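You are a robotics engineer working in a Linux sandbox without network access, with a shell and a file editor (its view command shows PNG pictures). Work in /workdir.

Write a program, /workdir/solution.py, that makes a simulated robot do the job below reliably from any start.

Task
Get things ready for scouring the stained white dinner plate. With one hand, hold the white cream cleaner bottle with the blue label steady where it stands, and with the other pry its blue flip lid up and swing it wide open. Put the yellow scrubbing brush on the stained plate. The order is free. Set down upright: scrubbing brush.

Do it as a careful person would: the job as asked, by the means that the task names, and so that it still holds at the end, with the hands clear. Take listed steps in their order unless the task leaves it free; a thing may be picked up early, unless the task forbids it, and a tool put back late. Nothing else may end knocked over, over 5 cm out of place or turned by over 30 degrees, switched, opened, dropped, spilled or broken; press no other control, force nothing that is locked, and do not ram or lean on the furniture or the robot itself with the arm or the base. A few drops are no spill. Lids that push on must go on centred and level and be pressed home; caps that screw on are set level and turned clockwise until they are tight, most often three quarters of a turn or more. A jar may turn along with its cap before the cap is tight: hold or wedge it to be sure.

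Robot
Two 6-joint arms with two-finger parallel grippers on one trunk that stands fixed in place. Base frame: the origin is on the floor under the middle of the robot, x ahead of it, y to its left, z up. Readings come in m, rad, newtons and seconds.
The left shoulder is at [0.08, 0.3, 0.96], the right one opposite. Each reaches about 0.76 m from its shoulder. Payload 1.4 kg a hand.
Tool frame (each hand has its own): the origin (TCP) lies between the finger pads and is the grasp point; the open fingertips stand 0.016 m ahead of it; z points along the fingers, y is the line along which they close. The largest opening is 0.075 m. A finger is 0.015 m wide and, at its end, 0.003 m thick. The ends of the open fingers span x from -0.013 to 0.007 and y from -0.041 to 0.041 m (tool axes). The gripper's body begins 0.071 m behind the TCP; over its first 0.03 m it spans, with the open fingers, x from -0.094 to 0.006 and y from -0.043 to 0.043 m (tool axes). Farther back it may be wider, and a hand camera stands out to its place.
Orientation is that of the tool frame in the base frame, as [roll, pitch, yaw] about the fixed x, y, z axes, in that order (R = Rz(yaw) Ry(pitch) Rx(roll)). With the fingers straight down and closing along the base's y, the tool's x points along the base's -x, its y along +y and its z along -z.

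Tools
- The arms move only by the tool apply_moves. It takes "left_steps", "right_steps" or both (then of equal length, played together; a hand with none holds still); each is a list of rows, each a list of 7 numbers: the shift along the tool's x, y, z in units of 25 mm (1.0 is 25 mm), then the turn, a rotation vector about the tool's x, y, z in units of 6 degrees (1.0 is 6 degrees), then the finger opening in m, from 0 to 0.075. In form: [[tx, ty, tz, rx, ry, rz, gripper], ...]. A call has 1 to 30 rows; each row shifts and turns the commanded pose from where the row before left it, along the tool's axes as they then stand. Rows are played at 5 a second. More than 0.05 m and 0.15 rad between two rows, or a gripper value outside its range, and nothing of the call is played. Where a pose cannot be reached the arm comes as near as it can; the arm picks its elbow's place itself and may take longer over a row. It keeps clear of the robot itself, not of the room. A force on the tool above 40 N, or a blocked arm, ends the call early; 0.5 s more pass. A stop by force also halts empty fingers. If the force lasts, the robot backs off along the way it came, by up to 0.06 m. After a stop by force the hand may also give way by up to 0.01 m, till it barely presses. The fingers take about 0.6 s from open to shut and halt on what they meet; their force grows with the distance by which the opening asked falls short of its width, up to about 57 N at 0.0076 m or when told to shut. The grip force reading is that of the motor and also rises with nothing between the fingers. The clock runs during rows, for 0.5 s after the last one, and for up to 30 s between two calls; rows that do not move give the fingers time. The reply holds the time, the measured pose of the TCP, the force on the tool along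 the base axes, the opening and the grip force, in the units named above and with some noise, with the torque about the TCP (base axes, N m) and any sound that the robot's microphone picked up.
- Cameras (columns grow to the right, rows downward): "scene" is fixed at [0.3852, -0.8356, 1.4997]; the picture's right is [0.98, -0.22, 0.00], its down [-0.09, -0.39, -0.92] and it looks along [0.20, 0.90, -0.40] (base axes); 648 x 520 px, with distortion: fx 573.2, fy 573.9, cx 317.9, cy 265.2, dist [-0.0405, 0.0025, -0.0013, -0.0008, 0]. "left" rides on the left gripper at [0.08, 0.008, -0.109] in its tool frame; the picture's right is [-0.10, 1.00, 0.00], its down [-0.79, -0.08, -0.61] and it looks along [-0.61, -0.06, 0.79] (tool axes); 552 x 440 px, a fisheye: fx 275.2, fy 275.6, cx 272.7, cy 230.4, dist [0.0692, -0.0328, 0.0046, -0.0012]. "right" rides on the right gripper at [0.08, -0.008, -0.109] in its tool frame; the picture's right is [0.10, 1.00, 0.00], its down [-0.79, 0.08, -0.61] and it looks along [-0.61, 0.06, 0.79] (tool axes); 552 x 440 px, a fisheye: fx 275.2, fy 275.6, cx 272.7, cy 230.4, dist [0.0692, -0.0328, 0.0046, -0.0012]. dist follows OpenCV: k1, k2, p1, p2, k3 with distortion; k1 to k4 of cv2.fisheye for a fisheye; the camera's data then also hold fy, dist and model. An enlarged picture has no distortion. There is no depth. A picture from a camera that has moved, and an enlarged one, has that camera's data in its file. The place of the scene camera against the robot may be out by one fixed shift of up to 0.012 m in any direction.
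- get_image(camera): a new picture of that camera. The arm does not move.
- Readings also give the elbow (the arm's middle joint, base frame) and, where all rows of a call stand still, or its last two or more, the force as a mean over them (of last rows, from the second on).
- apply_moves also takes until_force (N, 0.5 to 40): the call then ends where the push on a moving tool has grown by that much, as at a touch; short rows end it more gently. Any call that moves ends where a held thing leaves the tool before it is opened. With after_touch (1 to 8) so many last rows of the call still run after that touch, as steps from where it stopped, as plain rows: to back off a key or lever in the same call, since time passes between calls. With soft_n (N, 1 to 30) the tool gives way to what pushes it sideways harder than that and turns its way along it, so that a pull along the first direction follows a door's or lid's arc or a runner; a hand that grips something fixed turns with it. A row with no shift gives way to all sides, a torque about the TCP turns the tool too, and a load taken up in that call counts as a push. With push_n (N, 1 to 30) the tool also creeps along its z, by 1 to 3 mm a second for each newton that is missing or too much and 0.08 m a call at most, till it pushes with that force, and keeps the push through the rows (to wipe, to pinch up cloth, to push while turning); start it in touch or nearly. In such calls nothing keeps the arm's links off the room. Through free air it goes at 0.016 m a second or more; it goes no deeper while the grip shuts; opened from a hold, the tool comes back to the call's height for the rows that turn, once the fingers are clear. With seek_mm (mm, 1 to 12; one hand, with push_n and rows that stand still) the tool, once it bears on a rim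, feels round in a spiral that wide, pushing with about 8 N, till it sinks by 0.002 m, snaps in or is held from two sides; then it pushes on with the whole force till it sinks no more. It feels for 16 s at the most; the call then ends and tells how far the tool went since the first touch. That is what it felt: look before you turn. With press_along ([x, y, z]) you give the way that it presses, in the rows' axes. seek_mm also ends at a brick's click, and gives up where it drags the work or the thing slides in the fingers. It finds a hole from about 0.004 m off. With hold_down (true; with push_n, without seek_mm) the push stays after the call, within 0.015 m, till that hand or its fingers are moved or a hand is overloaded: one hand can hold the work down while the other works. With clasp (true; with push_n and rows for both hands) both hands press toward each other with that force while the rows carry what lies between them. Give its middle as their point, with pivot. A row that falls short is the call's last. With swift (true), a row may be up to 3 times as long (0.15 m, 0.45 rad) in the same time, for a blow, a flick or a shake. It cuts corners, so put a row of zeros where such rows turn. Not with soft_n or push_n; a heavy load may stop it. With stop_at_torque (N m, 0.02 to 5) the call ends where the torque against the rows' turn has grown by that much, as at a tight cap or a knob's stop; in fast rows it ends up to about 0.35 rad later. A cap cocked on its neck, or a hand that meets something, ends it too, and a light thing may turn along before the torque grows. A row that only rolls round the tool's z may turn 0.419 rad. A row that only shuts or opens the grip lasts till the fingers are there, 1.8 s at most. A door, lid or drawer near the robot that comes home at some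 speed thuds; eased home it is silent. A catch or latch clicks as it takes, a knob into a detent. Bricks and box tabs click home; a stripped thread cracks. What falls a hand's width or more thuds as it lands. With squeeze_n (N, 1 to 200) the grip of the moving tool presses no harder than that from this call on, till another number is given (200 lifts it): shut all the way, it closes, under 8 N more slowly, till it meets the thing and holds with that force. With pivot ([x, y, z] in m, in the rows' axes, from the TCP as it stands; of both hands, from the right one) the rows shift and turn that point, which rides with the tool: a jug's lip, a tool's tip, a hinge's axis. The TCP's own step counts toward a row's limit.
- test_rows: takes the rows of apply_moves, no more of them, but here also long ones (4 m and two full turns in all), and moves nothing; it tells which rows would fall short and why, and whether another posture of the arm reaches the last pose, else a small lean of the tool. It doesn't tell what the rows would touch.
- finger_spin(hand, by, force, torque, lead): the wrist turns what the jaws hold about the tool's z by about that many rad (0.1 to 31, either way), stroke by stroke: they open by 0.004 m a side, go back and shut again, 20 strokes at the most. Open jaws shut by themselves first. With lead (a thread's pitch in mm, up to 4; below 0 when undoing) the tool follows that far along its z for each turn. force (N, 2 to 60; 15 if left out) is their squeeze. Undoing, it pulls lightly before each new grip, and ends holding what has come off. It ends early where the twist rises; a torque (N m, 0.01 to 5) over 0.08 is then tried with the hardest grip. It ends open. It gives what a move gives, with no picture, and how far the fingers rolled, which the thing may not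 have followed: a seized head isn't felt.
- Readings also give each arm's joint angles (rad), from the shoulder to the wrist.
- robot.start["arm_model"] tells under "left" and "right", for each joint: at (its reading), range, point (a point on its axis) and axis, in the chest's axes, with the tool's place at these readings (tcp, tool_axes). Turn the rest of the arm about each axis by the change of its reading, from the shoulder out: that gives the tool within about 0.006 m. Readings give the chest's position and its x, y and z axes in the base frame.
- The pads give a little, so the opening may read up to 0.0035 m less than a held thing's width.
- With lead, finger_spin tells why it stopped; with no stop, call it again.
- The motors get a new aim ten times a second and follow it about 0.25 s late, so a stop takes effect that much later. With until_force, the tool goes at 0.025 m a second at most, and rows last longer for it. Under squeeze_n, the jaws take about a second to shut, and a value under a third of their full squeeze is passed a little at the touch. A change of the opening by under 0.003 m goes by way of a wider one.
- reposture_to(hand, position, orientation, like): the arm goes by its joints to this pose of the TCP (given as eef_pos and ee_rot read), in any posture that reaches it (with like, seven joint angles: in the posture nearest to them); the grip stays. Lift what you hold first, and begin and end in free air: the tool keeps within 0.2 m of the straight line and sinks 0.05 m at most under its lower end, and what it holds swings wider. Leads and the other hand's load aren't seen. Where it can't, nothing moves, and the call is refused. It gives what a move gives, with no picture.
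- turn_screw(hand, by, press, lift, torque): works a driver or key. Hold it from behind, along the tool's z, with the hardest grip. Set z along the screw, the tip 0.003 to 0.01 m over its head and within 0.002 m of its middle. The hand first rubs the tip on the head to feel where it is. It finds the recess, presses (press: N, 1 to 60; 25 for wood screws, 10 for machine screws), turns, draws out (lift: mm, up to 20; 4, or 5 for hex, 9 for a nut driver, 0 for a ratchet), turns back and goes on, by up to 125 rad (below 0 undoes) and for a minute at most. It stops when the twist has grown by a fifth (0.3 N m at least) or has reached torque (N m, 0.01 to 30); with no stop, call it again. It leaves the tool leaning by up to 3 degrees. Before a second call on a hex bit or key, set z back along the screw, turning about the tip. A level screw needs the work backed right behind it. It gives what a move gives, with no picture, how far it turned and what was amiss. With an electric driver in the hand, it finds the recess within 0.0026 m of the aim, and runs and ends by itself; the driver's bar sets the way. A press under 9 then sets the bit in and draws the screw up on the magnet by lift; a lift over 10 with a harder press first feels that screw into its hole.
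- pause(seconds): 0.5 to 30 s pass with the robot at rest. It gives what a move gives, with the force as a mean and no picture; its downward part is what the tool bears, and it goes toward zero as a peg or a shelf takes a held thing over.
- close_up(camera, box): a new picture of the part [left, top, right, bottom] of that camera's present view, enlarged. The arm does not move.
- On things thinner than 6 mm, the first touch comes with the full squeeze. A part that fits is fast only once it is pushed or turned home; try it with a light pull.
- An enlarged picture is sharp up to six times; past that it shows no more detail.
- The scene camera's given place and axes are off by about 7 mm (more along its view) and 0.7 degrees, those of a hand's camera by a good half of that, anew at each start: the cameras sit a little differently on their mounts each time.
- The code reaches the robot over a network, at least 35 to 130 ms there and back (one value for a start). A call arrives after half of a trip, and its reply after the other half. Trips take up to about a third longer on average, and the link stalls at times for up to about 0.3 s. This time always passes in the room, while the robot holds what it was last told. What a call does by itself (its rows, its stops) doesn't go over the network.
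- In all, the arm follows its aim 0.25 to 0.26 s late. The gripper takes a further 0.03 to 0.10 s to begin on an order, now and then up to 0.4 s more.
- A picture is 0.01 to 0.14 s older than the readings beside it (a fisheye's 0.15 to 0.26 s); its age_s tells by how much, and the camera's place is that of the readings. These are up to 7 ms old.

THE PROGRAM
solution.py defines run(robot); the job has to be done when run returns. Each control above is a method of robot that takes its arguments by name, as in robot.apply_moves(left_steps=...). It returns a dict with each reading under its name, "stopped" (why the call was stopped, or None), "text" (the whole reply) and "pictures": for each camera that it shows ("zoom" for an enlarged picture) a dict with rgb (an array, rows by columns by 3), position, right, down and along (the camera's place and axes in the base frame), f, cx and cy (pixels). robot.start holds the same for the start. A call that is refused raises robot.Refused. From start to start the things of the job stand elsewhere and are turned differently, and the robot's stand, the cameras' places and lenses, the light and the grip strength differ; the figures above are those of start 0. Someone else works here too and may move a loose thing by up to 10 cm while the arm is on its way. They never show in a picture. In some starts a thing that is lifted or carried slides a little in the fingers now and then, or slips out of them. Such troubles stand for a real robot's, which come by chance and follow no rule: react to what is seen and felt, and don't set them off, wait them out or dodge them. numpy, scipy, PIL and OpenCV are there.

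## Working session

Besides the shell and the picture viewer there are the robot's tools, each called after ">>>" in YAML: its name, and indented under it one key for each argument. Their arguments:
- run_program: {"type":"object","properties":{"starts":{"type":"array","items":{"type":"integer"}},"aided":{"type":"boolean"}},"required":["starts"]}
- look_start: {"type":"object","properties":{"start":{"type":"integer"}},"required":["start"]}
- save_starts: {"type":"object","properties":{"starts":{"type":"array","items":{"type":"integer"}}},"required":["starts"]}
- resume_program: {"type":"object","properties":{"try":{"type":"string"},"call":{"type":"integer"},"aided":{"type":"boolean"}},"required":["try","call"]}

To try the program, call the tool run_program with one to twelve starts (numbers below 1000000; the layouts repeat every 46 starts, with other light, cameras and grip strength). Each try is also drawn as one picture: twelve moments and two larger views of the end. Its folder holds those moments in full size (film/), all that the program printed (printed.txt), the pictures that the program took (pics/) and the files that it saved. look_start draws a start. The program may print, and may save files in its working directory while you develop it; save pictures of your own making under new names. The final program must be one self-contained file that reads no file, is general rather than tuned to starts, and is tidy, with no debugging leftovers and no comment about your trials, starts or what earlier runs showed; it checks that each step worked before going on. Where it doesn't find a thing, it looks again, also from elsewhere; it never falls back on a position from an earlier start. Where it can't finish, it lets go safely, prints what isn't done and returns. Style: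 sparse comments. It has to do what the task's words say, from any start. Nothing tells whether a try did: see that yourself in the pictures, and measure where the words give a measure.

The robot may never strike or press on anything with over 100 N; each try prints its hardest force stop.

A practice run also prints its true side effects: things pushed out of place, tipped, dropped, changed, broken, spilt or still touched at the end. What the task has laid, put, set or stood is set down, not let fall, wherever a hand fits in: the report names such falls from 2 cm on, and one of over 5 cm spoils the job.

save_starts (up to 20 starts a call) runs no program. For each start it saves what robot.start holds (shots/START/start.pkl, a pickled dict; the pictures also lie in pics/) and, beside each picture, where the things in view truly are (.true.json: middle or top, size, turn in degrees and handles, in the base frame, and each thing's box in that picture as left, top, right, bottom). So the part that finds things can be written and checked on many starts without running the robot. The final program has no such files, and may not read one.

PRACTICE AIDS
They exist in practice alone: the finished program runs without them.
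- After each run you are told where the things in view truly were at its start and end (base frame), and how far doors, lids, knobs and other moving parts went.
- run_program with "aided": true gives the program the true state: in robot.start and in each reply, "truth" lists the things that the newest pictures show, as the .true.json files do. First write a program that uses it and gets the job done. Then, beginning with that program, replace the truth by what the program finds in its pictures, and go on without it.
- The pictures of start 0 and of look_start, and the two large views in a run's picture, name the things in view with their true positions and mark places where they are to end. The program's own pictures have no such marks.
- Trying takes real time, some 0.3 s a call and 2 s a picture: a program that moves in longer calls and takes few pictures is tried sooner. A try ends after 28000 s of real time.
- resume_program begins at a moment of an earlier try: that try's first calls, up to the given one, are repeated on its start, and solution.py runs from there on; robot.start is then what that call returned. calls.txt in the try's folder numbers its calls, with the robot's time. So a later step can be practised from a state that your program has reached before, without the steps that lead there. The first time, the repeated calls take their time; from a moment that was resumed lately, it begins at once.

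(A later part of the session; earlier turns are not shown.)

```bash
cd /workdir && python dev/sum.py 080 1317 | cut -c1-1500; ls runs/080_start1317; cat runs/080_start1317/printed.txt | head -50
```

```text
1317(29) |brush 0.0 -1 h180 t37 r0 w60 J26 |hold 6.8 1 h0 t4 r0 z-89 J45 0/0 J37 !c126   row 8 (right hand): SLIP;  [] S0/0 |hold 6.9 1 h0 t4 r0 z-89 J45 0/0 J38 !c200   row 12 (right hand): SLIP;  [] S0/0 |hold 8.1 1 h-7 t4 r0 z-89 J46 53Boq0.11 * the right hand does not see the bottle where it was S0/0 |hold 8.0 1 h0 t4 r0 z-89 J45 0/0 69Caq0.03 0/0 1/0 !c320   row 3 (right hand): SLIP;  [] S1/0 |hold 8.2 1 h-7 t4 r0 z-89 J46 !c365   ['right : row 1 (row 1: joint 4 at its end ; short by 0.004 m and 0.017 rad)'] !c366   ['right : row 2 (row 2: joint 4 at its end ; short by 0.014 m and 0.122 rad)'] !c367   ['right : row 1 (row 1: joint 4 at its end ; short by 0.005 m and 0.035 rad)'] !c368   ['right : row 2 (row 2: joint 4 at its end ; short by 0.009 m and 0.052 rad)'] 0/0 J39 0/0 J38 1/0 J39 1/0 J39 1/0 S1/0 |hold 7.5 1 h0 t4 r0 z-89 J45 !c512   ['right : row 5 (row 5: joint 4 at its end ; short by 0.011 m and 0.017 rad)'] !c513   ['right : row 1 (row 1: joint 4 at its end ; short by 0.018 m and 0.052 rad)'] !c514   ['right : row 1 (row 1: joint 4 at its end ; short by 0.009 m and 0.017 rad)'] !c515   ['right : row 1 (row 1: joint 4 at its end ; short by 0.014 m and 0.052 rad)'] !c516   ['right : row 1 (row 1: joint 4 at its end ; short by 0.006 m and 0.017 rad)'] !c517   ['right : row 1 (row 1: joint 4 at its end ; short by 0.01 m and 0.052 rad)'] !c519   ['right : row 1 (row 1: joint 4 at its end ; short by 0.006 m and 0.0 rad)'] * something is in the right hand's way S1/0
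calls.txt
dbg.txt
film
film.png
fit01.jpg
fit01.pkl
fit02.jpg
fit02.pkl
fit03.jpg
fit03.pkl
fit04.jpg
fit04.pkl
fit05.jpg
fit05.pkl
fit06.jpg
fit06.pkl
fit07.jpg
fit07.pkl
fit08.jpg
fit08.pkl
fit09.jpg
fit09.pkl
fit10.jpg
fit10.pkl
fit100.jpg
fit100.pkl
fit101.jpg
fit101.pkl
fit102.jpg
fit102.pkl
fit103.jpg
fit103.pkl
fit104.jpg
fit104.pkl
fit105.jpg
fit105.pkl
fit106.jpg
fit106.pkl
fit107.jpg
fit107.pkl
fit108.jpg
fit108.pkl
fit109.jpg
fit109.pkl
fit11.jpg
fit11.pkl
fit110.jpg
fit110.pkl
fit111.jpg
fit111.pkl
fit112.jpg
fit112.pkl
fit113.jpg
fit113.pkl
fit114.jpg
fit114.pkl
fit115.jpg
fit115.pkl
fit116.jpg
fit116.pkl
fit117.jpg
fit117.pkl
fit118.jpg
fit118.pkl
fit119.jpg
fit119.pkl
fit12.jpg
fit12.pkl
fit120.jpg
fit120.pkl
fit121.jpg
fit121.pkl
fit122.jpg
fit122.pkl
fit123.jpg
fit123.pkl
fit124.jpg
fit124.pkl
fit125.jpg
fit125.pkl
fit126.jpg
fit126.pkl
fit127.jpg
fit127.pkl
fit128.jpg
fit128.pkl
fit129.jpg
fit129.pkl
fit13.jpg
fit13.pkl
fit130.jpg
fit130.pkl
fit131.jpg
fit131.pkl
fit132.jpg
fit132.pkl
fit133.jpg
fit133.pkl
fit134.jpg
fit134.pkl
fit135.jpg
fit135.pkl
fit136.jpg
fit136.pkl
fit137.jpg
fit137.pkl
fit138.jpg
fit138.pkl
fit139.jpg
fit139.pkl
fit14.jpg
fit14.pkl
fit140.jpg
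fit140.pkl
fit141.jpg
fit141.pkl
fit142.jpg
fit142.pkl
fit143.jpg
fit143.pkl
fit144.jpg
fit144.pkl
fit145.jpg
fit145.pkl
fit146.jpg
fit146.pkl
fit147.jpg
fit147.pkl
fit148.jpg
fit148.pkl
fit149.jpg
fit149.pkl
fit15.jpg
fit15.pkl
fit150.jpg
fit150.pkl
fit16.jpg
fit16.pkl
fit17.jpg
fit17.pkl
fit18.jpg
fit18.pkl
fit19.jpg
fit19.pkl
fit20.jpg
fit20.pkl
fit21.jpg
fit21.pkl
fit22.jpg
fit22.pkl
fit23.jpg
fit23.pkl
fit24.jpg
fit24.pkl
fit25.jpg
fit25.pkl
fit26.jpg
fit26.pkl
fit27.jpg
fit27.pkl
fit28.jpg
fit28.pkl
fit29.jpg
fit29.pkl
fit30.jpg
fit30.pkl
fit31.jpg
fit31.pkl
fit32.jpg
fit32.pkl
fit33.jpg
fit33.pkl
fit34.jpg
fit34.pkl
fit35.jpg
fit35.pkl
fit36.jpg
fit36.pkl
fit37.jpg
fit37.pkl
fit38.jpg
fit38.pkl
fit39.jpg
fit39.pkl
fit40.jpg
fit40.pkl
fit41.jpg
fit41.pkl
fit42.jpg
fit42.pkl
fit43.jpg
fit43.pkl
fit44.jpg
fit44.pkl
fit45.jpg
fit45.pkl
fit46.jpg
fit46.pkl
fit47.jpg
fit47.pkl
fit48.jpg
fit48.pkl
fit49.jpg
fit49.pkl
fit50.jpg
fit50.pkl
fit51.jpg
fit51.pkl
fit52.jpg
fit52.pkl
fit53.jpg
fit53.pkl
fit54.jpg
fit54.pkl
fit55.jpg
fit55.pkl
fit56.jpg
fit56.pkl
fit57.jpg
fit57.pkl
fit58.jpg
fit58.pkl
fit59.jpg
fit59.pkl
fit60.jpg
fit60.pkl
fit61.jpg
fit61.pkl
fit62.jpg
fit62.pkl
fit63.jpg
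fit63.pkl
fit64.jpg
fit64.pkl
fit65.jpg
fit65.pkl
fit66.jpg
fit66.pkl
fit67.jpg
fit67.pkl
fit68.jpg
fit68.pkl
fit69.jpg
fit69.pkl
fit70.jpg
fit70.pkl
fit71.jpg
fit71.pkl
fit72.jpg
fit72.pkl
fit73.jpg
fit73.pkl
fit74.jpg
fit74.pkl
fit75.jpg
fit75.pkl
fit76.jpg
fit76.pkl
fit77.jpg
fit77.pkl
fit78.jpg
fit78.pkl
fit79.jpg
fit79.pkl
fit80.jpg
fit80.pkl
fit81.jpg
fit81.pkl
fit82.jpg
fit82.pkl
fit83.jpg
fit83.pkl
fit84.jpg
fit84.pkl
fit85.jpg
fit85.pkl
fit86.jpg
fit86.pkl
fit87.jpg
fit87.pkl
fit88.jpg
fit88.pkl
fit89.jpg
fit89.pkl
fit90.jpg
fit90.pkl
fit91.jpg
fit91.pkl
fit92.jpg
fit92.pkl
fit93.jpg
fit93.pkl
fit94.jpg
fit94.pkl
fit95.jpg
fit95.pkl
fit96.jpg
fit96.pkl
fit97.jpg
fit97.pkl
fit98.jpg
fit98.pkl
fit99.jpg
fit99.pkl
pics
printed.txt
q.pkl
solution.py
the right hand was stopped: stopped in row 8 (right hand): the held thing left the tool; the commanded pose is now the measured one
the right hand was stopped: stopped in row 12 (right hand): the held thing left the tool; the commanded pose is now the measured one
the right hand does not see the bottle where it was
the right hand was stopped: stopped in row 3 (right hand): the held thing left the tool; the commanded pose is now the measured one
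something is in the right hand's way
the right hand was stopped: stopped in row 5 (right hand): the held thing left the tool; the commanded pose is now the measured one
Not done: the bottle's lid is not wide open.
```

```bash
cd /workdir && wc -l src/*.py && cat src/3_robot.py
```

```text
  452 src/1_vision.py
  311 src/2_plan.py
  512 src/3_robot.py
 1275 total


# ---------------------------------------------------------------- the robot

class Trouble(Exception):
    """A step did not work."""


class Camera:
    def __init__(self, robot, name):
        self.robot, self.name, self.lens, self.error = robot, name, None, np.zeros(3)

    def view(self, pose, points=None, margin=0.0):
        """The whole picture, or an enlarged one round the points. The pose is that of what carries the camera."""
        error = pose[:3, :3] @ self.error
        if points is None or self.lens is None:
            view = View(self.robot.get_image(camera=self.name)["pictures"][self.name], error)
            self.lens = view.moved(inv(pose))
            if points is None:
                return view
        box = self.lens.moved(pose).box(points, margin)
        return View(self.robot.close_up(camera=self.name, box=box)["pictures"]["zoom"], error)


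class Arm:
    def __init__(self, robot, side):
        self.robot, self.side, self.name = robot, side, "left" if side > 0 else "right"
        self.camera = Camera(robot, self.name)
        self.rest = shift([0.27, 0.3 * side, 1.15]) @ tool(-25 * side, 48)
        self.aside = shift([0.22, 0.52 * side, 1.28]) @ tool(60 * side, -15)
        self.read(robot.start)
        self.aim, self.bias = self.pose, np.eye(4)  # the commanded pose is bias @ aim
        self.jaw, self.wide, self.exit, self.sag, self.touching = OPEN, OPEN, None, np.zeros(3), False

    def read(self, reply):
        self.pose = shift(reply[self.name + "_eef_pos"])
        self.pose[:3, :3] = Rotation.from_euler("xyz", reply[self.name + "_ee_rot"]).as_matrix()
        self.opening = reply[self.name + "_opening"]

    def view(self, points=None, margin=0.0):
        return self.camera.view(self.pose, points, margin)

    def solid(self):
        return limbs(self.side, posture(self.side, self.pose)[0], self.opening)

    def play(self, rows, **options):
        for k in range(0, len(rows), 30):
            reply = self.robot.apply_moves(**{self.name + "_steps": rows[k:k + 30]}, **options)
            self.read(reply)
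            if reply["stopped"] or any("out of reach" in key for key in reply):
                self.aim, self.bias = self.pose, np.eye(4)
                if reply["stopped"]:
                    raise Trouble(f"the {self.name} hand was stopped: {reply['stopped']}")
                return

    def move(self, *poses, step=0.012, turn=4.0):
        rows = []
        for goal in (reachable(self.side, T) for T in poses):
            offset, rotation = difference(self.aim, goal)
            n = int(max(norm(offset) / step, norm(rotation) / turn)) + 1
            shifts = offset / n @ spin(rotation, np.arange(n) / n)[:, :3, :3]
            rows += [[*(row / 0.025), *(rotation / n / 6), self.jaw] for row in shifts]
            self.aim = goal
        self.play(np.array(rows).tolist())

    def jaws(self, opening, squeeze=200):
        self.jaw, self.wide = opening, opening or self.wide
        self.play([[0, 0, 0, 0, 0, 0, opening]] * 3, squeeze_n=squeeze)

    def settle(self, goal, free=False):
        """Goes there, shakes off the joints' friction and makes up for the rest; gives how far off it stays.

        In free air it learns how far the arm sags. Much more than that elsewhere is a touch, and is not pushed against.
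        """
        for _ in range(3):
            goal = reachable(self.side, goal)
            q = posture(self.side, goal)[0]
            sway = np.outer([1, -0.9, 0.75, -0.6, 0.45, -0.3, 0.15, 0, 0], [0.8, 0.8, -1.1, 1.4, -1.8, 2.2])
            self.move(goal)
            self.move(*links(self.side, q + sway)[2], step=0.04, turn=8)
            command = self.bias @ self.aim
            stretch, play = (command - self.pose)[:3, 3], [0.008, 0.008, 0.016]
            self.sag = stretch if free else self.sag
            excess = stretch - np.clip(stretch, self.sag - play, self.sag + play)
            self.aim, self.touching = shift(excess) @ self.pose, excess.any()
            self.bias = command @ inv(self.aim)
            offset, rotation = difference(self.pose, goal)
            if norm(offset) < 0.002 and norm(rotation) < 1.5:
                break
        return norm(offset)

    def route(self, goal, obstacles):
        return route(self.side, self.aim, reachable(self.side, goal), self.opening, obstacles)

    def travel(self, *poses):
        """Moves fast and comes to rest, since a picture is older than its readings."""
        self.move(*poses, poses[-1], poses[-1], step=0.035, turn=8)

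    def carry(self, *poses):
        """Goes from pose to pose, making up for how far the arm sags."""
        for pose in poses:
            self.move(shift(0.9 * (self.aim - self.pose)[2, 3] * Z) @ pose, step=0.02)

    def slide(self, end):
        """Draws what the hand holds to a pose, making up for how far the arm trails, and then stops pulling."""
        for _ in range(4):
            self.move(shift((self.aim - self.pose)[:3, 3] * [0.9, 0.9, 0]) @ end, step=0.005, turn=2)
        self.move(shift((self.pose - end)[:3, 3] * [1, 1, 0]) @ end)

    def lower(self):
        """Goes down till what the hand holds bears on something."""
        for _ in range(14):
            before = self.pose[2, 3]
            self.move(shift(-0.01 * Z) @ self.aim, step=0.005)
            if before - self.pose[2, 3] < 0.005 and self.pose[2, 3] - self.aim[2, 3] > 0.012:
                break
        self.move(shift((self.pose[2, 3] - self.aim[2, 3] - 0.003) * Z) @ self.aim)

    def press(self, steps):
        """Presses what the hand holds onto the counter, making up for how the arm gives way."""
        start = self.pose
        for _ in range(steps):
            self.move(shift(-0.012 * Z) @ start @ inv(self.pose) @ self.aim)

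    def prepare(self):
        """Rises clear of the counter and checks its camera against its own fingertips."""
        x, y, z = self.pose[:3, 3]
        self.travel(shift([min(x, 0.27), y, max(z, 0.93)]) @ tool(0, 80), shift([0.26, y, max(z, 1.05)]) @ tool(0, 65),
                    self.rest, shift([0.27, 0.38 * self.side, 1.25]) @ tool(15 * self.side, 10))
        for pose in (self.aside, self.aside @ spin(Y, -20), self.aside @ spin(X, 25 * self.side)):
            self.travel(pose)
            error = mount_error(self.view(apply(self.pose, FINGERTIPS), 0.028).moved(inv(self.pose)))
            if error is not None:
                self.camera.error = error
                break
        self.travel(self.rest)


class Job:
    def __init__(self, robot):
        self.arms = {side: Arm(robot, side) for side in (1, -1)}
        self.scene = Camera(robot, "scene")
        self.known, self.glimpses, self.shunned, self.holder, self.home, self.origin = {}, {}, [], None, None, None
        self.set_down, self.lid_touched, self.failed_pries, self.alarms, self.short = False, False, 0, 0, 0.0

    def obstacles(self, side=None, but=None):
        things = [thing.solid(x) for thing, x in self.known.items() if thing is not but]
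        return np.vstack(things + ([self.arms[-side].solid()] if side else []))

    # ------------------------------------------------------------ looking

    def lookouts(self):
        """The fixed camera, the hands' cameras, then all again with the arms elsewhere."""
        yield self.scene, np.eye(4)
        for arm in self.arms.values():
            yield arm.camera, arm.pose
        for arm in self.arms.values():
            arm.exit = 0.0, 0.0
            arm.travel(arm.aside)
            yield self.scene, np.eye(4)
            for heading in (0, -50):
                arm.travel(arm.rest, shift(arm.rest[:3, 3]) @ tool(heading * arm.side, 58))
                yield arm.camera, arm.pose
            self.withdraw(arm)

    def look(self, thing, camera, pose):
        """The quality and the parameters of the thing's best fit from one lookout."""
        fixed, best = camera is self.scene, (0.0, None)
        lean = 1 if fixed and thing is not BRUSH else 4
        spread = [0.1, 0.1, 0.012 if fixed else 0.03, lean, lean, 10, 0.2]
        last = [self.known[thing]] if thing in self.known else []
        for x in last + candidates(camera.view(pose), thing):
            x = np.r_[x[:6], (last or [x])[0][6:]]
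            view = camera.view(pose, thing.corners(x), 0.06)
            if fixed and thing is BRUSH:
                view.hide(BOTTLE.solid(self.known[BOTTLE]), x[:3])
            for y, doubt in thing.stances(x):
                quality, y = locate(view, thing, turned(y, thing.yaws), 0.04, spread)
                doubt += 0.01 * max(norm(y[3:5]) - 10, 0) + 5 * max(abs(y[2] - x[2]) - 2.5 * spread[2], 0)
                best = max(best, (quality * thing.whole(view, y) - doubt, y), key=lambda item: item[0])
                if best[0] > 0.8:
                    break
            if best[0] > thing.sure:
                break
        quality, x = best
        if quality > thing.sure and thing is PLATE and fixed:
            camera.error[2] += COUNTER - x[2]
        if quality > thing.likely and thing is BOTTLE and self.lid_touched:
            x[6] = locate_lid(camera.view(pose, x[:3] + 0.01 * Z, 0.07), x, [x[6], *LID_ANGLES])[1][6]
        return best

    def find(self, thing):
        quality, x = self.glimpses.pop(thing, (0.0, None))
        for n, (camera, pose) in enumerate(self.lookouts()):
            better, seen = self.look(thing, camera, pose)
            if better > quality:
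                agrees = quality > thing.likely and norm((seen - x)[:2]) < 0.08 and norm((seen - x)[6:]) < 30
                if agrees and thing is BRUSH and camera is not self.scene:  # a hand's camera misjudges far places
                    seen[:2] = x[:2]
                quality, x = better, seen
            if quality > (thing.sure if n < 2 or thing is PLATE else thing.likely):
                break
        for arm in self.arms.values():
            self.withdraw(arm)
        if quality <= thing.likely:
            raise Trouble(f"the {thing.name} is not to be seen")
        if thing is BRUSH and (norm(x[3:5]) > 6 or self.off_centre(x) < 0.06):  # wholly or partly on the plate
            self.known[thing] = np.r_[x[:2], COUNTER + 0.008, x[3:]]
        else:
            self.known[thing] = np.r_[standing(thing, x, x[5])[:6], x[6:]]

    def drift(self, thing):
        """How far the fixed camera sees a thing moved since it was found."""
        x = self.known[thing]
        arms = np.vstack([arm.solid() for arm in self.arms.values()])
        view = self.scene.view(np.eye(4), thing.corners(x), 0.11).hide(arms, x[:3])
        guesses = turned(x, x[5] + np.array([0, -20, 20]))
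        quality, now = locate(view, thing, guesses, 0.11, [0.1, 0.1, 0.004, 1, 1, 10, 0.2])
        moved = (now - x)[:3] * [1, 1, 0]
        return moved * (quality > 0.72 and norm(moved) > 0.025)

    def expect(self, thing):
        """Breaks off if the thing has been moved; after a few such alarms, the hand's own sight decides."""
        if self.alarms < 3 and self.drift(thing).any():
            self.alarms += 1
            if thing is BOTTLE:
                self.home = None
            raise Trouble(f"the {thing.name} has been moved")

    def hand_view(self, arm, x, points, margin):
        view = arm.view(points, margin)
        return view if self.holder is None else view.hide(carried(frame(x), self.holder) + [0, 0, 0, 0.004], x[:3])

    def sight(self, arm, thing, x, radius):
        """The thing's parameters as this hand sees them."""
        view = self.hand_view(arm, x, thing.corners(x), radius + 0.01)
        spread = [radius / 2] * 3 + ([4, 4, 5, 0.2] if radius > 0.03 else [1.5, 1.5, 2, 0.2])
        guesses = [x] + [np.r_[x[:3] + d, x[3:]] for d in product((-radius / 4, radius / 4), repeat=3)]
        quality, seen = locate(view, thing, guesses, radius, spread)
        if quality < thing.least:
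            raise Trouble(f"the {arm.name} hand does not see the {thing.name} where it was")
        return seen

    def sight_lid(self, arm, x, angles):
        view = self.hand_view(arm, x, CAP.corners(x), 0.022)
        quality, seen = locate_lid(view, x, angles)
        if quality < 0.7 and self.lid_touched:
            quality, seen = locate_lid(view, x, [*angles, *LID_ANGLES])
        if quality < 0.4:
            raise Trouble(f"the {arm.name} hand does not see the lid")
        self.known[BOTTLE][6] = seen[6]
        return seen

    # ------------------------------------------------------------ coming and going

    def approach(self, arm, thing, grip, loose=True):
        """Brings the open fingers to a grip, by sight; gives the thing's parameters as this hand sees them."""
        x, arm.exit = self.known[thing], (0.0, 0.0)
        path = arm.route(backed(thing.pose(x) @ grip, STANDOFF, 0.02), self.obstacles(arm.side))
        for leg in (path[:13], path[13:]):
            arm.travel(*leg)
            if loose:
                self.expect(thing)
        x = self.sight(arm, thing, x, 0.05)
        for distance in (0.07, 0.035, 0):
            arm.exit = STANDOFF - distance, 0.02
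            if arm.settle(backed(thing.pose(x) @ grip, distance), free=distance > 0.05) > 0.014:
                raise Trouble(f"something is in the {arm.name} hand's way")
            if distance:
                x = self.sight(arm, thing, x, 0.015)
        return x

    def withdraw(self, arm):
        if arm.exit is not None:
            distance, rise = arm.exit
            arm.jaws(arm.wide)
            arm.move(backed(arm.aim, distance / 2), backed(arm.aim, distance, rise))
            arm.exit = 0.0, 0.0
            arm.travel(*arm.route(arm.rest, self.obstacles(arm.side)))
            arm.exit = None

    # ------------------------------------------------------------ the brush

    def off_centre(self, brush):
        return norm(brush[:2] - self.known[PLATE][:2])

    def brush_placed(self):
        brush = self.known[BRUSH]
        return self.off_centre(brush) < 0.06 and BRUSH.pose(brush)[2, 2] > np.cos(np.radians(15))

    def brush_short(self):
        return self.brush_placed() and self.off_centre(self.known[BRUSH]) > 0.015

    def grasp_brush(self, arm, plan, squeeze=200):
        arm.jaws(plan.opening)
        try:
            seen = self.approach(arm, BRUSH, plan.grip)
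        except Trouble:
            quality, x = self.look(BRUSH, arm.camera, arm.pose)
            self.glimpses[BRUSH] = min(quality, BRUSH.sure), x
            raise
        if BRUSH.upright(self.known[BRUSH]):
            arm.exit = 0.02, 0.07
        arm.jaws(0, squeeze)
        if not 0.013 < arm.opening < plan.opening - 0.012:
            raise Trouble("the fingers missed the brush")
        return seen

    def place_brush(self):
        """One carry of the brush: onto the plate, or a step toward that."""
        brush, self.set_down = self.known[BRUSH], False
        if self.origin is None:
            self.origin = brush
        obstacles = {side: self.obstacles(side, BRUSH) for side in self.arms}
        if BRUSH.upright(brush):
            plan = plan_placing(brush, self.known[PLATE], self.origin, obstacles)
        else:
            plan = plan_righting(brush, self.origin, obstacles)
        if plan.cost > 40:
            raise Trouble("the brush or the plate is out of reach")
        arm = self.arms[plan.side]
        seen = self.grasp_brush(arm, plan)
        try:
            self.carry_brush(arm, plan.grip, plan.spot, seen[2] - brush[2])
        finally:
            if arm.opening > 0.012:
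                arm.lower()
            held = arm.pose @ inv(plan.grip)
            self.known[BRUSH] = standing(BRUSH, apply(held, BRUSH.middle)[0], azimuth(held[:3, 0]))
        self.set_down = True

    def carry_brush(self, arm, grip, spot, height_error):
        """Brings the held brush over the spot and corrects by what the fixed camera sees."""
        start, drop = shift(LIFT * Z) @ arm.aim, BRUSH.pose(spot) @ grip
        end = BRUSH.pose(spot) @ inv(BRUSH.pose(self.known[BRUSH])) @ start
        end[:3, 3] = drop[:3, 3] + (height_error + COUNTER + LIFT - spot[2]) * Z
        arm.carry(start, *(between(start, end, share) for share in np.linspace(0, 1, 8)))
        arm.settle(end, free=True)
        drift = self.drift(PLATE) if spot[2] > COUNTER else np.zeros(3)
        x = np.r_[spot[:3] + (arm.pose - drop)[:3, 3], spot[3:]]
        view = self.scene.view(np.eye(4), BRUSH.corners(x), 0.06)
        quality, found = locate(view, BRUSH, [x], 0.05, [0.02, 0.02, 0.02, 5, 5, 6, 0.2])
        miss = spot[:3] + drift - (found if quality > 0.5 else x)[:3]
        arm.settle(shift(miss * [1, 1, 0]) @ arm.aim, free=True)

    def centre_brush(self):
        """Slides the brush off the rim into the middle of a plate that was too far to carry it to."""
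        brush = self.known[BRUSH]
        plan = plan_centring(brush, self.known[PLATE], {side: self.obstacles(side, BRUSH) for side in self.arms})
        if plan.cost > 25:
            raise Trouble("the plate's middle is out of reach")
        arm = self.arms[plan.side]
        self.grasp_brush(arm, plan, 16)
        end = BRUSH.pose(plan.spot) @ inv(BRUSH.pose(brush)) @ arm.pose
        end[2, 3] = arm.pose[2, 3]
        arm.slide(end)
        arm.lower()
        self.known[BRUSH] = plan.spot

    # ------------------------------------------------------------ the bottle

    def lid_open(self):
        return self.known[BOTTLE][6] > 130

    def check_reach(self, arm, pose):
        if shortfall(arm.side, pose) > 0.01:
            self.short = shortfall(arm.side, pose) + 0.01
            raise Trouble(f"the bottle is too far for the {arm.name} hand")

    def grasp_bottle(self, arm, grip):
        arm.jaws(OPEN)
        seen = self.approach(arm, BOTTLE, grip)
        self.check_reach(arm, frame(seen) @ grip)
        if self.home is None:
            self.home = self.known[BOTTLE].copy()
        arm.jaws(0, 40)
        if not 0.03 < arm.opening < 0.072:
            raise Trouble("the fingers missed the bottle")
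        return seen

    def slide_bottle(self, goal):
        bottle, obstacles = self.known[BOTTLE], self.obstacles(but=BOTTLE)
        side = min(self.arms, key=lambda side: norm(bottle[:3] - trunk(side)))
        cost = grip_costs(side, bottle, obstacles) + grip_costs(side, goal, obstacles)
        if cost.min() > 40:
            raise Trouble("the bottle is out of reach")
        arm = self.arms[side]
        seen = self.grasp_bottle(arm, GRIPS[cost.argmin()])
        arm.slide(frame(seen + goal - bottle) @ inv(frame(seen)) @ arm.pose)
        self.known[BOTTLE] = np.r_[goal[:6], bottle[6]]

    def open_lid(self):
        bottle, obstacles = self.known[BOTTLE], self.obstacles(but=BOTTLE)
        short, self.short = self.short, 0.0
        place, side, grip = nearest_hold(bottle, obstacles, short)
        if side is None:
            raise Trouble("the bottle is out of reach of one hand")
        if short or norm(place - bottle) > 0.025:  # less may be the fixed camera's error, so the hand tries first
            return self.slide_bottle(place)
        holder, opener = self.arms[side], self.arms[-side]
        seen = self.grasp_bottle(holder, grip)
        relaxed = holder.aim
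        holder.press(4 if grip[2, 3] > SHOULDER else 2)  # held by its shoulder, only its foot keeps it from tipping
        self.holder = carried(inv(frame(seen)), holder.solid())
        try:
            self.swing_lid(opener)
        except Trouble:
            self.shunned.append(opener.aim[:3, 2])
            raise
        finally:
            self.holder = None
            self.withdraw(opener)
            holder.move(relaxed)
            self.straighten(holder, opener)

    def straighten(self, holder, opener):
        """A stroke can tip the bottle in the grip, about the line of its hinge; if so, this stands it up again."""
        x, pivot = self.known[BOTTLE], holder.pose[:3, 3]
        guesses = [np.r_[x[:3], -angle * frame(x)[:2, 0], x[5:]] for angle in (0, 6, 12, 18)]
        view = opener.view(BOTTLE.corners(x), 0.07).hide(holder.solid(), x[:3])
        quality, seen = locate(view, BOTTLE, guesses, 0.05, [0.03, 0.03, 0.03, 10, 10, 5, 0.2])
        if quality > BOTTLE.likely and norm(seen[3:5]) > 7:
            holder.move(frame(np.r_[pivot, -seen[3:5], 0]) @ shift(-pivot) @ holder.aim, turn=2)

    def swing_lid(self, arm):
        """Pinches the lid by its sides and turns it about its hinge, stroke by stroke, as far as the wrist allows."""
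        def stroke(x):
            holder = carried(frame(x), self.holder) + [0, 0, 0, berth]
            return plan_stroke(arm.side, x, self.obstacles(but=BOTTLE), holder, self.shunned)[1:]

        berth, lead, idle, aimed = 0.0, 0.003, 0, 0
        arm.jaws(0.06)
        x = self.approach(arm, BOTTLE, pinches(self.known[BOTTLE][6], *stroke(self.known[BOTTLE])[:2]), loose=False)
        x = self.sight_lid(arm, x, LID_ANGLES if self.lid_touched else [0])
        while (x[6] < 143 or aimed < 150) and idle < 4:
            heading, tilt, turn = stroke(x)
            height = PRY_HEIGHTS[self.failed_pries % len(PRY_HEIGHTS)]
            for _ in range(4):
                pinch = frame(x) @ pinches(x[6], heading, tilt, height)
                offset, rotation = difference(arm.pose, pinch)
                if norm(offset) < (0.0015 if x[6] < 15 else 0.003) and norm(rotation) < 4:
                    break
                arm.settle(pinch)
                x = self.sight_lid(arm, x, [x[6]])
                if arm.touching and berth < 0.01:
                    berth += 0.004
                    heading, tilt, turn = stroke(x)
            before, self.lid_touched = x[6], True
            arm.jaws(0, 200 if before < 15 else 10)
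            turn = min(turn, 152 - before) if arm.opening > 0.028 else 0
            if turn:
                share = np.linspace(0, 1, 13)[1:]
                onward = (frame(x) @ CAP.swing(before + turn))[:3, 2]  # the lead takes up the arm's play
                arm.move(*(along(onward, lead * share) @ frame(x) @ CAP.swing(turn * share) @ inv(frame(x)) @ arm.aim))
            arm.jaws(0.06)
            x[6], aimed = before + 0.95 * turn, before + turn
            x = self.sight_lid(arm, x, before + np.linspace(0, turn + 8, 7) if turn else LID_ANGLES)
            lead = min(lead + 0.005 * (before >= 15 and x[6] < before + turn / 2), 0.013)
            if x[6] < before + 5:
                idle += 1
                self.check_reach(arm, pinch)
            self.failed_pries += x[6] < 6

    # ------------------------------------------------------------ the whole

    def survey(self):
        for thing in (PLATE, BOTTLE, BRUSH):
            self.find(thing)

    def bottle_home(self):
        moved = np.zeros(7) if self.home is None else self.known[BOTTLE] - self.home
        return norm(moved[:2]) < 0.028 and abs(wrap(moved[5])) < 18

    def attempt(self, step):
        """Runs a step and brings both hands back; tells whether it met no trouble."""
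        fine = True
        for action in [step] + [lambda arm=arm: self.withdraw(arm) for arm in self.arms.values()] * 2:
            try:
                action()
            except (Trouble, self.scene.robot.Refused, ValueError, cv2.error) as trouble:
                print(trouble)
                fine = False
        return fine

    def work(self):
        goals = ((lambda: self.brush_placed() and self.set_down, self.place_brush, 9),
                 (lambda: not self.brush_short(), self.centre_brush, 2),
                 (self.lid_open, self.open_lid, 7),
                 (self.bottle_home, lambda: self.slide_bottle(self.home), 2))
        tries = [0] * len(goals)
        while self.attempt(self.survey) or self.attempt(self.survey):
            due = [k for k, (done, _, limit) in enumerate(goals) if tries[k] < limit and not done()]
            if not due:
                return True
            tries[due[0]] += 1
            self.attempt(goals[due[0]][1])
        return False


def run(robot):
    job = Job(robot)
    for arm in job.arms.values():
        job.attempt(arm.prepare)
    if not job.work():
        print("Not done: the things could not all be found, so the job is unfinished or unchecked.")
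        return
    if not job.brush_placed():
        print("Not done: the brush does not stand on the plate.")
    if not job.lid_open():
        print("Not done: the bottle's lid is not wide open.")
    if not job.bottle_home():
        print("Not done: the bottle is not back in its place.")
```

```bash
cd /workdir && cat src/2_plan.py
```

```text
# ---------------------------------------------------------------- arms and plans

UPPER, FORE, WRIST, BEND = 0.264, 0.2521, 0.074, 13.8
TCP = np.array([0.0435, 0, 0.1666])
LOWEST, HIGHEST = np.array([-147, -88, 0, -88, -88, -118]), np.array([147, 118, 175, 88, 88, 118])
OPEN, STANDOFF, LIFT, SHOULDER = 0.075, 0.09, 0.058, -0.06
PRY_HEIGHTS = 0.0025, 0.0045, 0.001, 0.006


def tool(heading, tilt):
    """Fingers toward the heading, tilted down, closing level."""
    return spin(Z, heading) @ spin(Y, 90 + np.asarray(tilt))


def trunk(side):
    return np.array([0.06, 0.3 * side, 0.96])


def posture(side, T):
    """Joint angles (degrees) for tool poses, and how much reach (m) the arm has to spare there."""
    x, y, z = (T[..., :3, k] for k in range(3))
    w = apply(T, -TCP)[..., 0, :] - trunk(side)
    out = unit(w * [1, 1, 0])
    pitch = (np.arctan2((z * out).sum(-1), z[..., 2]) + 1) % (2 * np.pi) - 1
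    r, h = (w * out).sum(-1) - 0.02 - WRIST * np.sin(pitch), w[..., 2] - WRIST * np.cos(pitch)
    elbow = np.arccos(np.clip((r * r + h * h - UPPER ** 2 - FORE ** 2) / (2 * UPPER * FORE), -1, 1))
    lean = np.arctan2(r, h) - np.arctan2(FORE * np.sin(elbow), UPPER + FORE * np.cos(elbow))
    axis = out * np.cos(pitch)[..., None] - Z * np.sin(pitch)[..., None]
    swivel = np.arcsin(np.clip((z * np.cross(Z, out)).sum(-1), -1, 1))
    roll = np.arctan2(-(y * axis).sum(-1), (x * axis).sum(-1))
    q = np.stack([np.arctan2(w[..., 1], w[..., 0]), lean, elbow, pitch - lean - elbow, swivel, roll], -1)
    return np.degrees(q) + [0, 0, BEND, -BEND, 0, 0], UPPER + FORE - np.hypot(r, h)


def links(side, q):
    """Frames of the forearm, the wrist and the tool."""
    q = np.moveaxis(q, -1, 0)
    shoulder = shift(trunk(side)) @ spin(Z, q[0]) @ shift(0.02 * X) @ spin(Y, q[1])
    forearm = shoulder @ shift(UPPER * Z) @ spin(Y, q[2] - BEND)
    wrist = forearm @ shift(FORE * Z) @ spin(Y, q[3] + BEND) @ shift(WRIST * Z)
    return forearm, wrist, wrist @ spin(X, -q[4]) @ spin(Z, q[5]) @ shift(TCP)


FOREARM = np.array([[0, 0, z, 0.045] for z in np.linspace(0, FORE, 5)])
MOTORS = np.array([[0, 0, 0, 0.038], [-0.07, 0, 0, 0.04]])
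PALM = np.array([[x, y, -0.086, 0.019] for x in (-0.077, -0.044, -0.011) for y in (-0.03, 0, 0.03)]
                + [[-0.0435, 0, -0.125, 0.033], [0.02, 0, -0.115, 0.014]]
                + [[0.05, 0, -0.115, 0.012], [0.08, 0, -0.109, 0.022]])
SIGHTLINE = np.linspace([0.07, 0, -0.095, 0], [0.015, 0, -0.02, 0], 8)
FINGER = [(0.009, 0.006, 1), (-0.012, 0.008, 2), (-0.036, 0.012, 3), (-0.06, 0.015, 4)]


def limbs(side, q, opening=None):
    """Balls that fill an arm; without an opening, the fingers are left out."""
    fingers = [[0.005 - r - (0.009 - z) * k / max(n - 1, 1), s * (opening / 2 + r), z, r]
               for z, r, n in FINGER for k in range(n) for s in (-1, 1) if opening is not None]
    shapes = FOREARM, MOTORS, np.vstack([PALM] + fingers)
    return np.concatenate([carried(T, balls) for T, balls in zip(links(side, q), shapes)], -2)


def gap(balls, others):
    flat = balls.reshape(-1, 4)
    nearest = (cdist(flat[:, :3], others[:, :3]) - others[:, 3]).min(1) - flat[:, 3]
    return nearest.reshape(balls.shape[:-1]).min(-1)


def headroom(balls):
    return (balls[..., 2] - balls[..., 3]).min(-1) - COUNTER


def unease(room, wanted):
    """No cost with the wanted room to spare, 1 with a third of it, and steeply more below."""
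    return (np.maximum(1 - room / wanted, 0) * 1.5) ** 2 + 2000 * np.maximum(0.004 - room, 0)


def strain(side, T, opening, obstacles, target=None):
    """Cost of tool poses. The fingers alone may touch the target."""
    q, reach = posture(side, T)
    slack = np.minimum(reach, 0.002 * np.minimum(q - LOWEST, HIGHEST - q).min(-1))
    cost, near = unease(slack, 0.03), slack > -0.01
    cost = np.where(near, cost, cost + 100)
    if near.any():
        body = limbs(side, q[near], opening)
        cost[near] += unease(headroom(body), 0.025)
        cost[near] += unease(gap(body, obstacles), 0.035)
        if target is not None:
            cost[near] += unease(gap(body[:, :len(FOREARM) + len(MOTORS) + len(PALM)], target), 0.015)
    return cost


def grid(*values):
    return np.array(list(product(*values)), float).T


def route(side, start, goal, opening, obstacles):
    """Tool poses along the cheapest of many two-leg paths of the joints."""
    a, b = posture(side, np.stack([start, goal]))[0]
    detours = np.random.default_rng(0).normal(size=(150, 6)) * [15, 20, 20, 20, 10, 0] * np.c_[np.linspace(0, 1.5, 150)]
    via, t = ((a + b) / 2 + detours)[:, None], np.c_[np.linspace(0, 1, 11)[1:]]
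    q = np.concatenate([a + (via - a) * t, via + (b - via) * t], 1)
    body, poses = limbs(side, q, opening), links(side, q)[2]
    cost = unease(gap(body, obstacles), 0.08) + unease(headroom(body), 0.05)
    cost += unease(0.002 * np.minimum(q - LOWEST - [0, 0, BEND, 0, 0, 0], HIGHEST - q).min(-1), 0.02)
    cost += unease(poses[..., 0, 3] - 0.15, 0.05) + unease(1.45 - body[..., 2].max(-1), 0.05)
    return poses[np.argmin(cost.mean(1) + 0.003 * norm(detours, axis=1))]


def shortfall(side, T):
    """How far a pose lies beyond the reach of a bent arm; a straight one reads its own friction as a great force."""
    return max(0.0065 - posture(side, T)[1], 0)


def reachable(side, T):
    return shift(shortfall(side, T) * unit(trunk(side) - T[:3, 3])) @ T


def difference(a, b):
    """Shift and turn (degrees) from pose a to pose b, in a's axes."""
    d = inv(a) @ b
    return d[:3, 3], np.degrees(Rotation.from_matrix(d[:3, :3]).as_rotvec())


def between(a, b, share):
    """The pose that lies this share of the way from a to b."""
    T = shift(a[:3, 3] + share * (b - a)[..., :3, 3])
    turn = Rotation.from_matrix(a[:3, :3].T @ b[..., :3, :3]).as_rotvec()
    T[..., :3, :3] = a[:3, :3] @ Rotation.from_rotvec(share * turn).as_matrix()
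    return T


def backed(T, distance, rise=0.0):
    """The pose drawn back along the fingers, but never downward."""
    return shift(rise * Z - distance * unit(np.minimum(T[..., :3, 2], [1, 1, 0]))) @ T


Grips = namedtuple("Grips", "poses costs opening")  # tool poses in the brush's frame
Carry = namedtuple("Carry", "cost side grip opening spot", defaults=[None] * 4)


def astride():
    """Over the handle of a standing brush."""
    tilts = 16, 20, 25, 30, 37, 45, 55, 68
    end, roll, tilt, offset = grid((0, 180), range(-36, 37, 12), tilts, (0, 0.016, 0.032))
    poses = shift(BRUSH.bar) @ spin(Z, end) @ along(-X, offset) @ spin(X, roll) @ shift(-0.004 * Z) @ tool(0, tilt)
    return Grips(poses, 20 * offset + abs(tilt - 37) / 60 + (roll / 20) ** 2, 0.06)


def looped(brush, point, leans, opening):
    """With one finger in the loop of a fallen brush; the finger's flare must pass the handle's legs."""
    way, (skew, lean, roll) = np.sign(brush[6]), grid(range(-63, 64, 9), leans, (-90, 90))
    poses = shift(np.multiply(point, [1, way, 1])) @ spin(X, way * lean) @ tool(skew - 90 * way, 0) @ spin(Z, roll)
    costs = (skew / 45) ** 2 + ((lean - 5) / 20) ** 2 + 100 * (way * poses[:, 1, 0] > 0.5)
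    return Grips(poses @ shift(-0.008 * Z), costs, opening)


def pick_costs(side, brush, grips, obstacles):
    picks = BRUSH.pose(brush) @ grips.poses
    cost = grips.costs + strain(side, picks, grips.opening, obstacles[side], BRUSH.solid(brush))
    return cost + 0.5 * strain(side, backed(picks, STANDOFF, 0.02), grips.opening, obstacles[side])


def plan_carry(brush, grips, spots, extra, obstacles):
    """The best hand, grip and spot to set the brush on."""
    goals, plans = np.stack([BRUSH.pose(spot) for spot in spots]), [Carry(np.inf)]
    for side in (1, -1):
        cost = pick_costs(side, brush, grips, obstacles)
        for k in np.flatnonzero(cost < min(20, cost.min() + 8)):
            grip = grips.poses[k]
            pick, drops = BRUSH.pose(brush) @ grip, goals @ grip
            way = shift(LIFT * Z) @ np.stack([between(pick, drops, share) for share in (0.15, 0.35, 0.6, 0.8, 1)])
            swept = carried(way @ inv(grip), BRUSH.balls)
            total = unease(np.minimum(gap(swept, obstacles[side]), headroom(swept)), 0.025)
            total = (total + 0.5 * strain(side, way, 0.03, obstacles[side])).max(0)
            total += cost[k] + extra + 0.5 * strain(side, drops, 0.03, obstacles[side])
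            plans.append(Carry(total.min(), side, grip, grips.opening, spots[total.argmin()]))
    return min(plans, key=lambda plan: plan.cost)


def plate_spots(plate, swings):
    """Spots on the plate, the brush's length toward the nearer arm, and their costs."""
    outward = unit(min((plate[:2] - trunk(side)[:2] for side in (1, -1)), key=norm))
    swing, end, short = grid(swings, (0, 180), np.linspace(0, 0.05, 6))
    spots = [[*(plate[:2] - distance * outward), COUNTER + 0.011, 0, 0, azimuth(outward) + turn, 0]
             for distance, turn in zip(short, swing + end)]
    return np.array(spots), (short / 0.02) ** 2 + abs(swing) / 100


def counter_spots(brush, origin, turns, roll, obstacles):
    """Spots near the brush or where it first stood, within easy reach but off the counter's edge, and their costs."""
    places = [brush[:2]] + [origin[:2]] * int(norm((origin - brush)[:2]) > 0.05)
    offsets = [(0, 0), (0, -0.07), (0, 0.07)] + [(0.02, -0.08), (0.02, 0.08), (0, -0.13), (0, 0.13)] * bool(roll)
    spots = np.array([[np.clip(0.55, x - 0.06, x + 0.02) - back, y + aside, COUNTER, 0, 0, brush[5] + turn, roll]
                      for (x, y), (back, aside), turn in product(places, offsets, turns)])
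    room = gap(np.stack([BRUSH.solid(spot) for spot in spots]), np.vstack(list(obstacles.values())))
    return spots, 3 + 10 * norm((spots - brush)[:, :2], axis=1) + unease(room, 0.05)


def plan_placing(brush, plate, origin, obstacles):
    """The carry to the plate or, where no grip suits both ends, to a spot that turns the brush for it."""
    grips = astride()
    direct = plan_carry(brush, grips, *plate_spots(plate, range(-30, 31, 10)), obstacles)
    if direct.cost < 6:
        return direct
    spots, costs = counter_spots(brush, origin, (-90, -60, -30, 30, 60, 90), 0, obstacles)
    costs += [plan_carry(spot, grips, *plate_spots(plate, [0]), obstacles).cost for spot in spots]
    return min(direct, plan_carry(brush, grips, spots, costs, obstacles), key=lambda plan: plan.cost)


def plan_centring(brush, plate, obstacles):
    """The slide that takes the brush nearer the plate's middle; the handle's near corner gives the longest reach."""
    end, roll, tilt = grid((0, 180), range(-24, 25, 12), (16, 18, 20, 25, 30, 37))
    poses = shift(BRUSH.bar) @ spin(Z, end) @ shift([-0.052, 0, -0.004]) @ spin(X, roll) @ tool(0, tilt)
    grips = Grips(poses @ shift(-0.007 * Z), abs(tilt - 25) / 60 + (roll / 15) ** 2, 0.06)
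    spots, extra = plate_spots(plate, range(-30, 31, 10))
    gain = norm(brush[:2] - plate[:2]) - norm(spots[:, :2] - plate[:2], axis=1)
    extra = 3 * extra + (wrap(spots[:, 5] - brush[5]) / 25) ** 2 + 100 * (gain < 0.01)
    ends, plans = np.stack([BRUSH.pose(spot) for spot in spots])[:, None] @ grips.poses, []
    for side in (1, -1):
        cost = pick_costs(side, brush, grips, obstacles) + strain(side, ends, 0.03, obstacles[side]) + extra[:, None]
        n, k = np.unravel_index(cost.argmin(), cost.shape)
        plans.append(Carry(cost[n, k], side, grips.poses[k], grips.opening, spots[n]))
    return min(plans, key=lambda plan: plan.cost)


def plan_righting(brush, origin, obstacles):
    """Stands a fallen brush up by its handle or, where that cannot be had, first shifts it by its block."""
    handle, block = looped(brush, BRUSH.bar, (0, 10, 20), 0.04), looped(brush, BRUSH.block, (-30, -15, 0, 15), 0.066)
    direct = plan_carry(brush, handle, *counter_spots(brush, origin, range(0, 360, 20), 0, obstacles), obstacles)
    if direct.cost < 9:
        return direct
    spots, costs = counter_spots(brush, origin, range(0, 360, 30), np.sign(brush[6]) * BRUSH.fallen, obstacles)
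    costs += [3 + 2 * min(pick_costs(side, spot, handle, obstacles).min() for side in (1, -1)) for spot in spots]
    return min(direct, plan_carry(brush, block, spots, costs, obstacles), key=lambda plan: plan.cost)


def pinches(angle, heading, tilt, height=0.0025):
    """Tool poses, in the bottle's frame, that take the lid by its sides; a shut one just above the seam."""
    if angle < 15:
        return shift(apply(CAP.swing(angle), height * Z)[0]) @ tool(heading, tilt) @ shift([-0.0055, 0, -0.004])
    return shift(apply(CAP.swing(angle), 0.005 * Z)[0] + 0.002 * Z) @ tool(heading, tilt) @ shift(-0.002 * Z)


def plan_stroke(side, bottle, obstacles, holder, shunned=()):
    """Gives (cost, heading and tilt in the bottle's frame, the degrees to swing), away from the shunned directions."""
    obstacles = np.vstack([obstacles, holder + [0, 0, 0, 0.008]])
    facing, skew, tilt = grid((90, -90), range(-40, 41, 8), range(-30, 61, 6))
    start, plans = pinches(bottle[6], facing + skew, tilt), []
    cost = (skew / 25) ** 2 + strain(side, frame(bottle) @ start, 0.06, obstacles, BOTTLE.solid(bottle))
    cost += 0.3 * strain(side, backed(frame(bottle) @ start, STANDOFF, 0.02), 0.06, obstacles)
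    sightline = carried(frame(bottle) @ start, SIGHTLINE)
    cost += unease(np.maximum(gap(sightline, holder) + 0.02, 0.004), 0.04) * (4 if bottle[6] < 15 else 1)
    cost += (np.minimum(tilt + 6, 0) / 12) ** 2  # from far below, the bottle's shoulder hides the lid
    cost += sum(3 * np.exp(40 * ((frame(bottle) @ start)[:, :3, 2] @ way - 1)) for way in shunned)
    worst = 0
    for turn in (12, 24, 36):
        ends = frame(bottle) @ CAP.swing(turn) @ start
        worst = np.maximum(worst, strain(side, ends, 0.04, obstacles, BOTTLE.solid(bottle)))
        middle = tilt + np.sign(facing) * turn / 2
        total = cost + worst + ((middle - 10) / 40) ** 2 + (36 / turn - 1) * (2 if bottle[6] < 15 else 1)
        k = total.argmin()
        plans.append((total[k], facing[k] + skew[k], tilt[k], turn))
    return min(plans)


def bottle_grips():
    """Tool poses in the bottle's frame and their costs: across its flat body or, from any side, round its shoulder."""
    end, skew, tilt, height, depth = grid((0, 180), range(-21, 22, 7), (4, 12, 20), (-0.11, -0.09), (0.002, 0.016))
    body = along(Z, height) @ tool(end + skew, tilt) @ along(-Z, depth)
    costs = (skew / 12) ** 2 + 30 * depth * (1 + abs(skew) / 4) + abs(tilt - 12) / 40
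    heading, tilt, depth = grid(range(0, 360, 12), (-26, -18, -10), (0.002, 0.008))
    shoulder = shift(-0.03 * Z) @ tool(heading, tilt) @ along(-Z, depth)
    return np.vstack([body, shoulder]), np.r_[costs, 4 + 60 * depth]


GRIPS, GRIP_COSTS = bottle_grips()


def grip_costs(side, bottle, obstacles):
    holds = frame(bottle) @ GRIPS
    cost = GRIP_COSTS + strain(side, holds, 0.06, obstacles, BOTTLE.solid(bottle))
    cost += 0.5 * unease(posture(side, holds @ shift(0.01 * Z))[1], 0.005) * (GRIPS[:, 2, 3] > SHOULDER)
    return cost + 0.5 * strain(side, backed(holds, STANDOFF, 0.02), OPEN, obstacles)


def plan_hold(bottle, obstacles):
    """Gives (cost, side, grip) of the hold that leaves the other hand the most room at the lid."""
    best = 30, None, None
    for side in (1, -1):
        cost = grip_costs(side, bottle, obstacles)
        for k in np.argsort(cost)[:40]:
            total, holder = cost[k], limbs(side, posture(side, frame(bottle) @ GRIPS[k])[0], 0.05)
            for angle, weight in ((0, 1), (112, 0.5), (60, 0.5)):
                if total < best[0]:
                    total += weight * plan_stroke(-side, np.r_[bottle[:6], angle], obstacles, holder)[0]
            if total < best[0]:
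                best = total, side, GRIPS[k]
    return best


def nearest_hold(bottle, obstacles, least):
    """Gives (place, side, grip) for the nearest place, at least so far off, where both hands can work on the bottle."""
    far = max((1, -1), key=lambda side: norm(bottle[:3] - trunk(side)))
    for distance in (0, 0.01, 0.02, 0.03, 0.04, 0.05, 0.06, 0.08, 0.1, 0.14):
        if distance >= least:
            place = np.r_[bottle[:2] + distance * unit((trunk(far) - bottle[:3])[:2]), bottle[2:]]
            cost, side, grip = plan_hold(place, obstacles)
            if side and (cost < 20 or not distance):
                return place, side, grip
    return None, None, None
```

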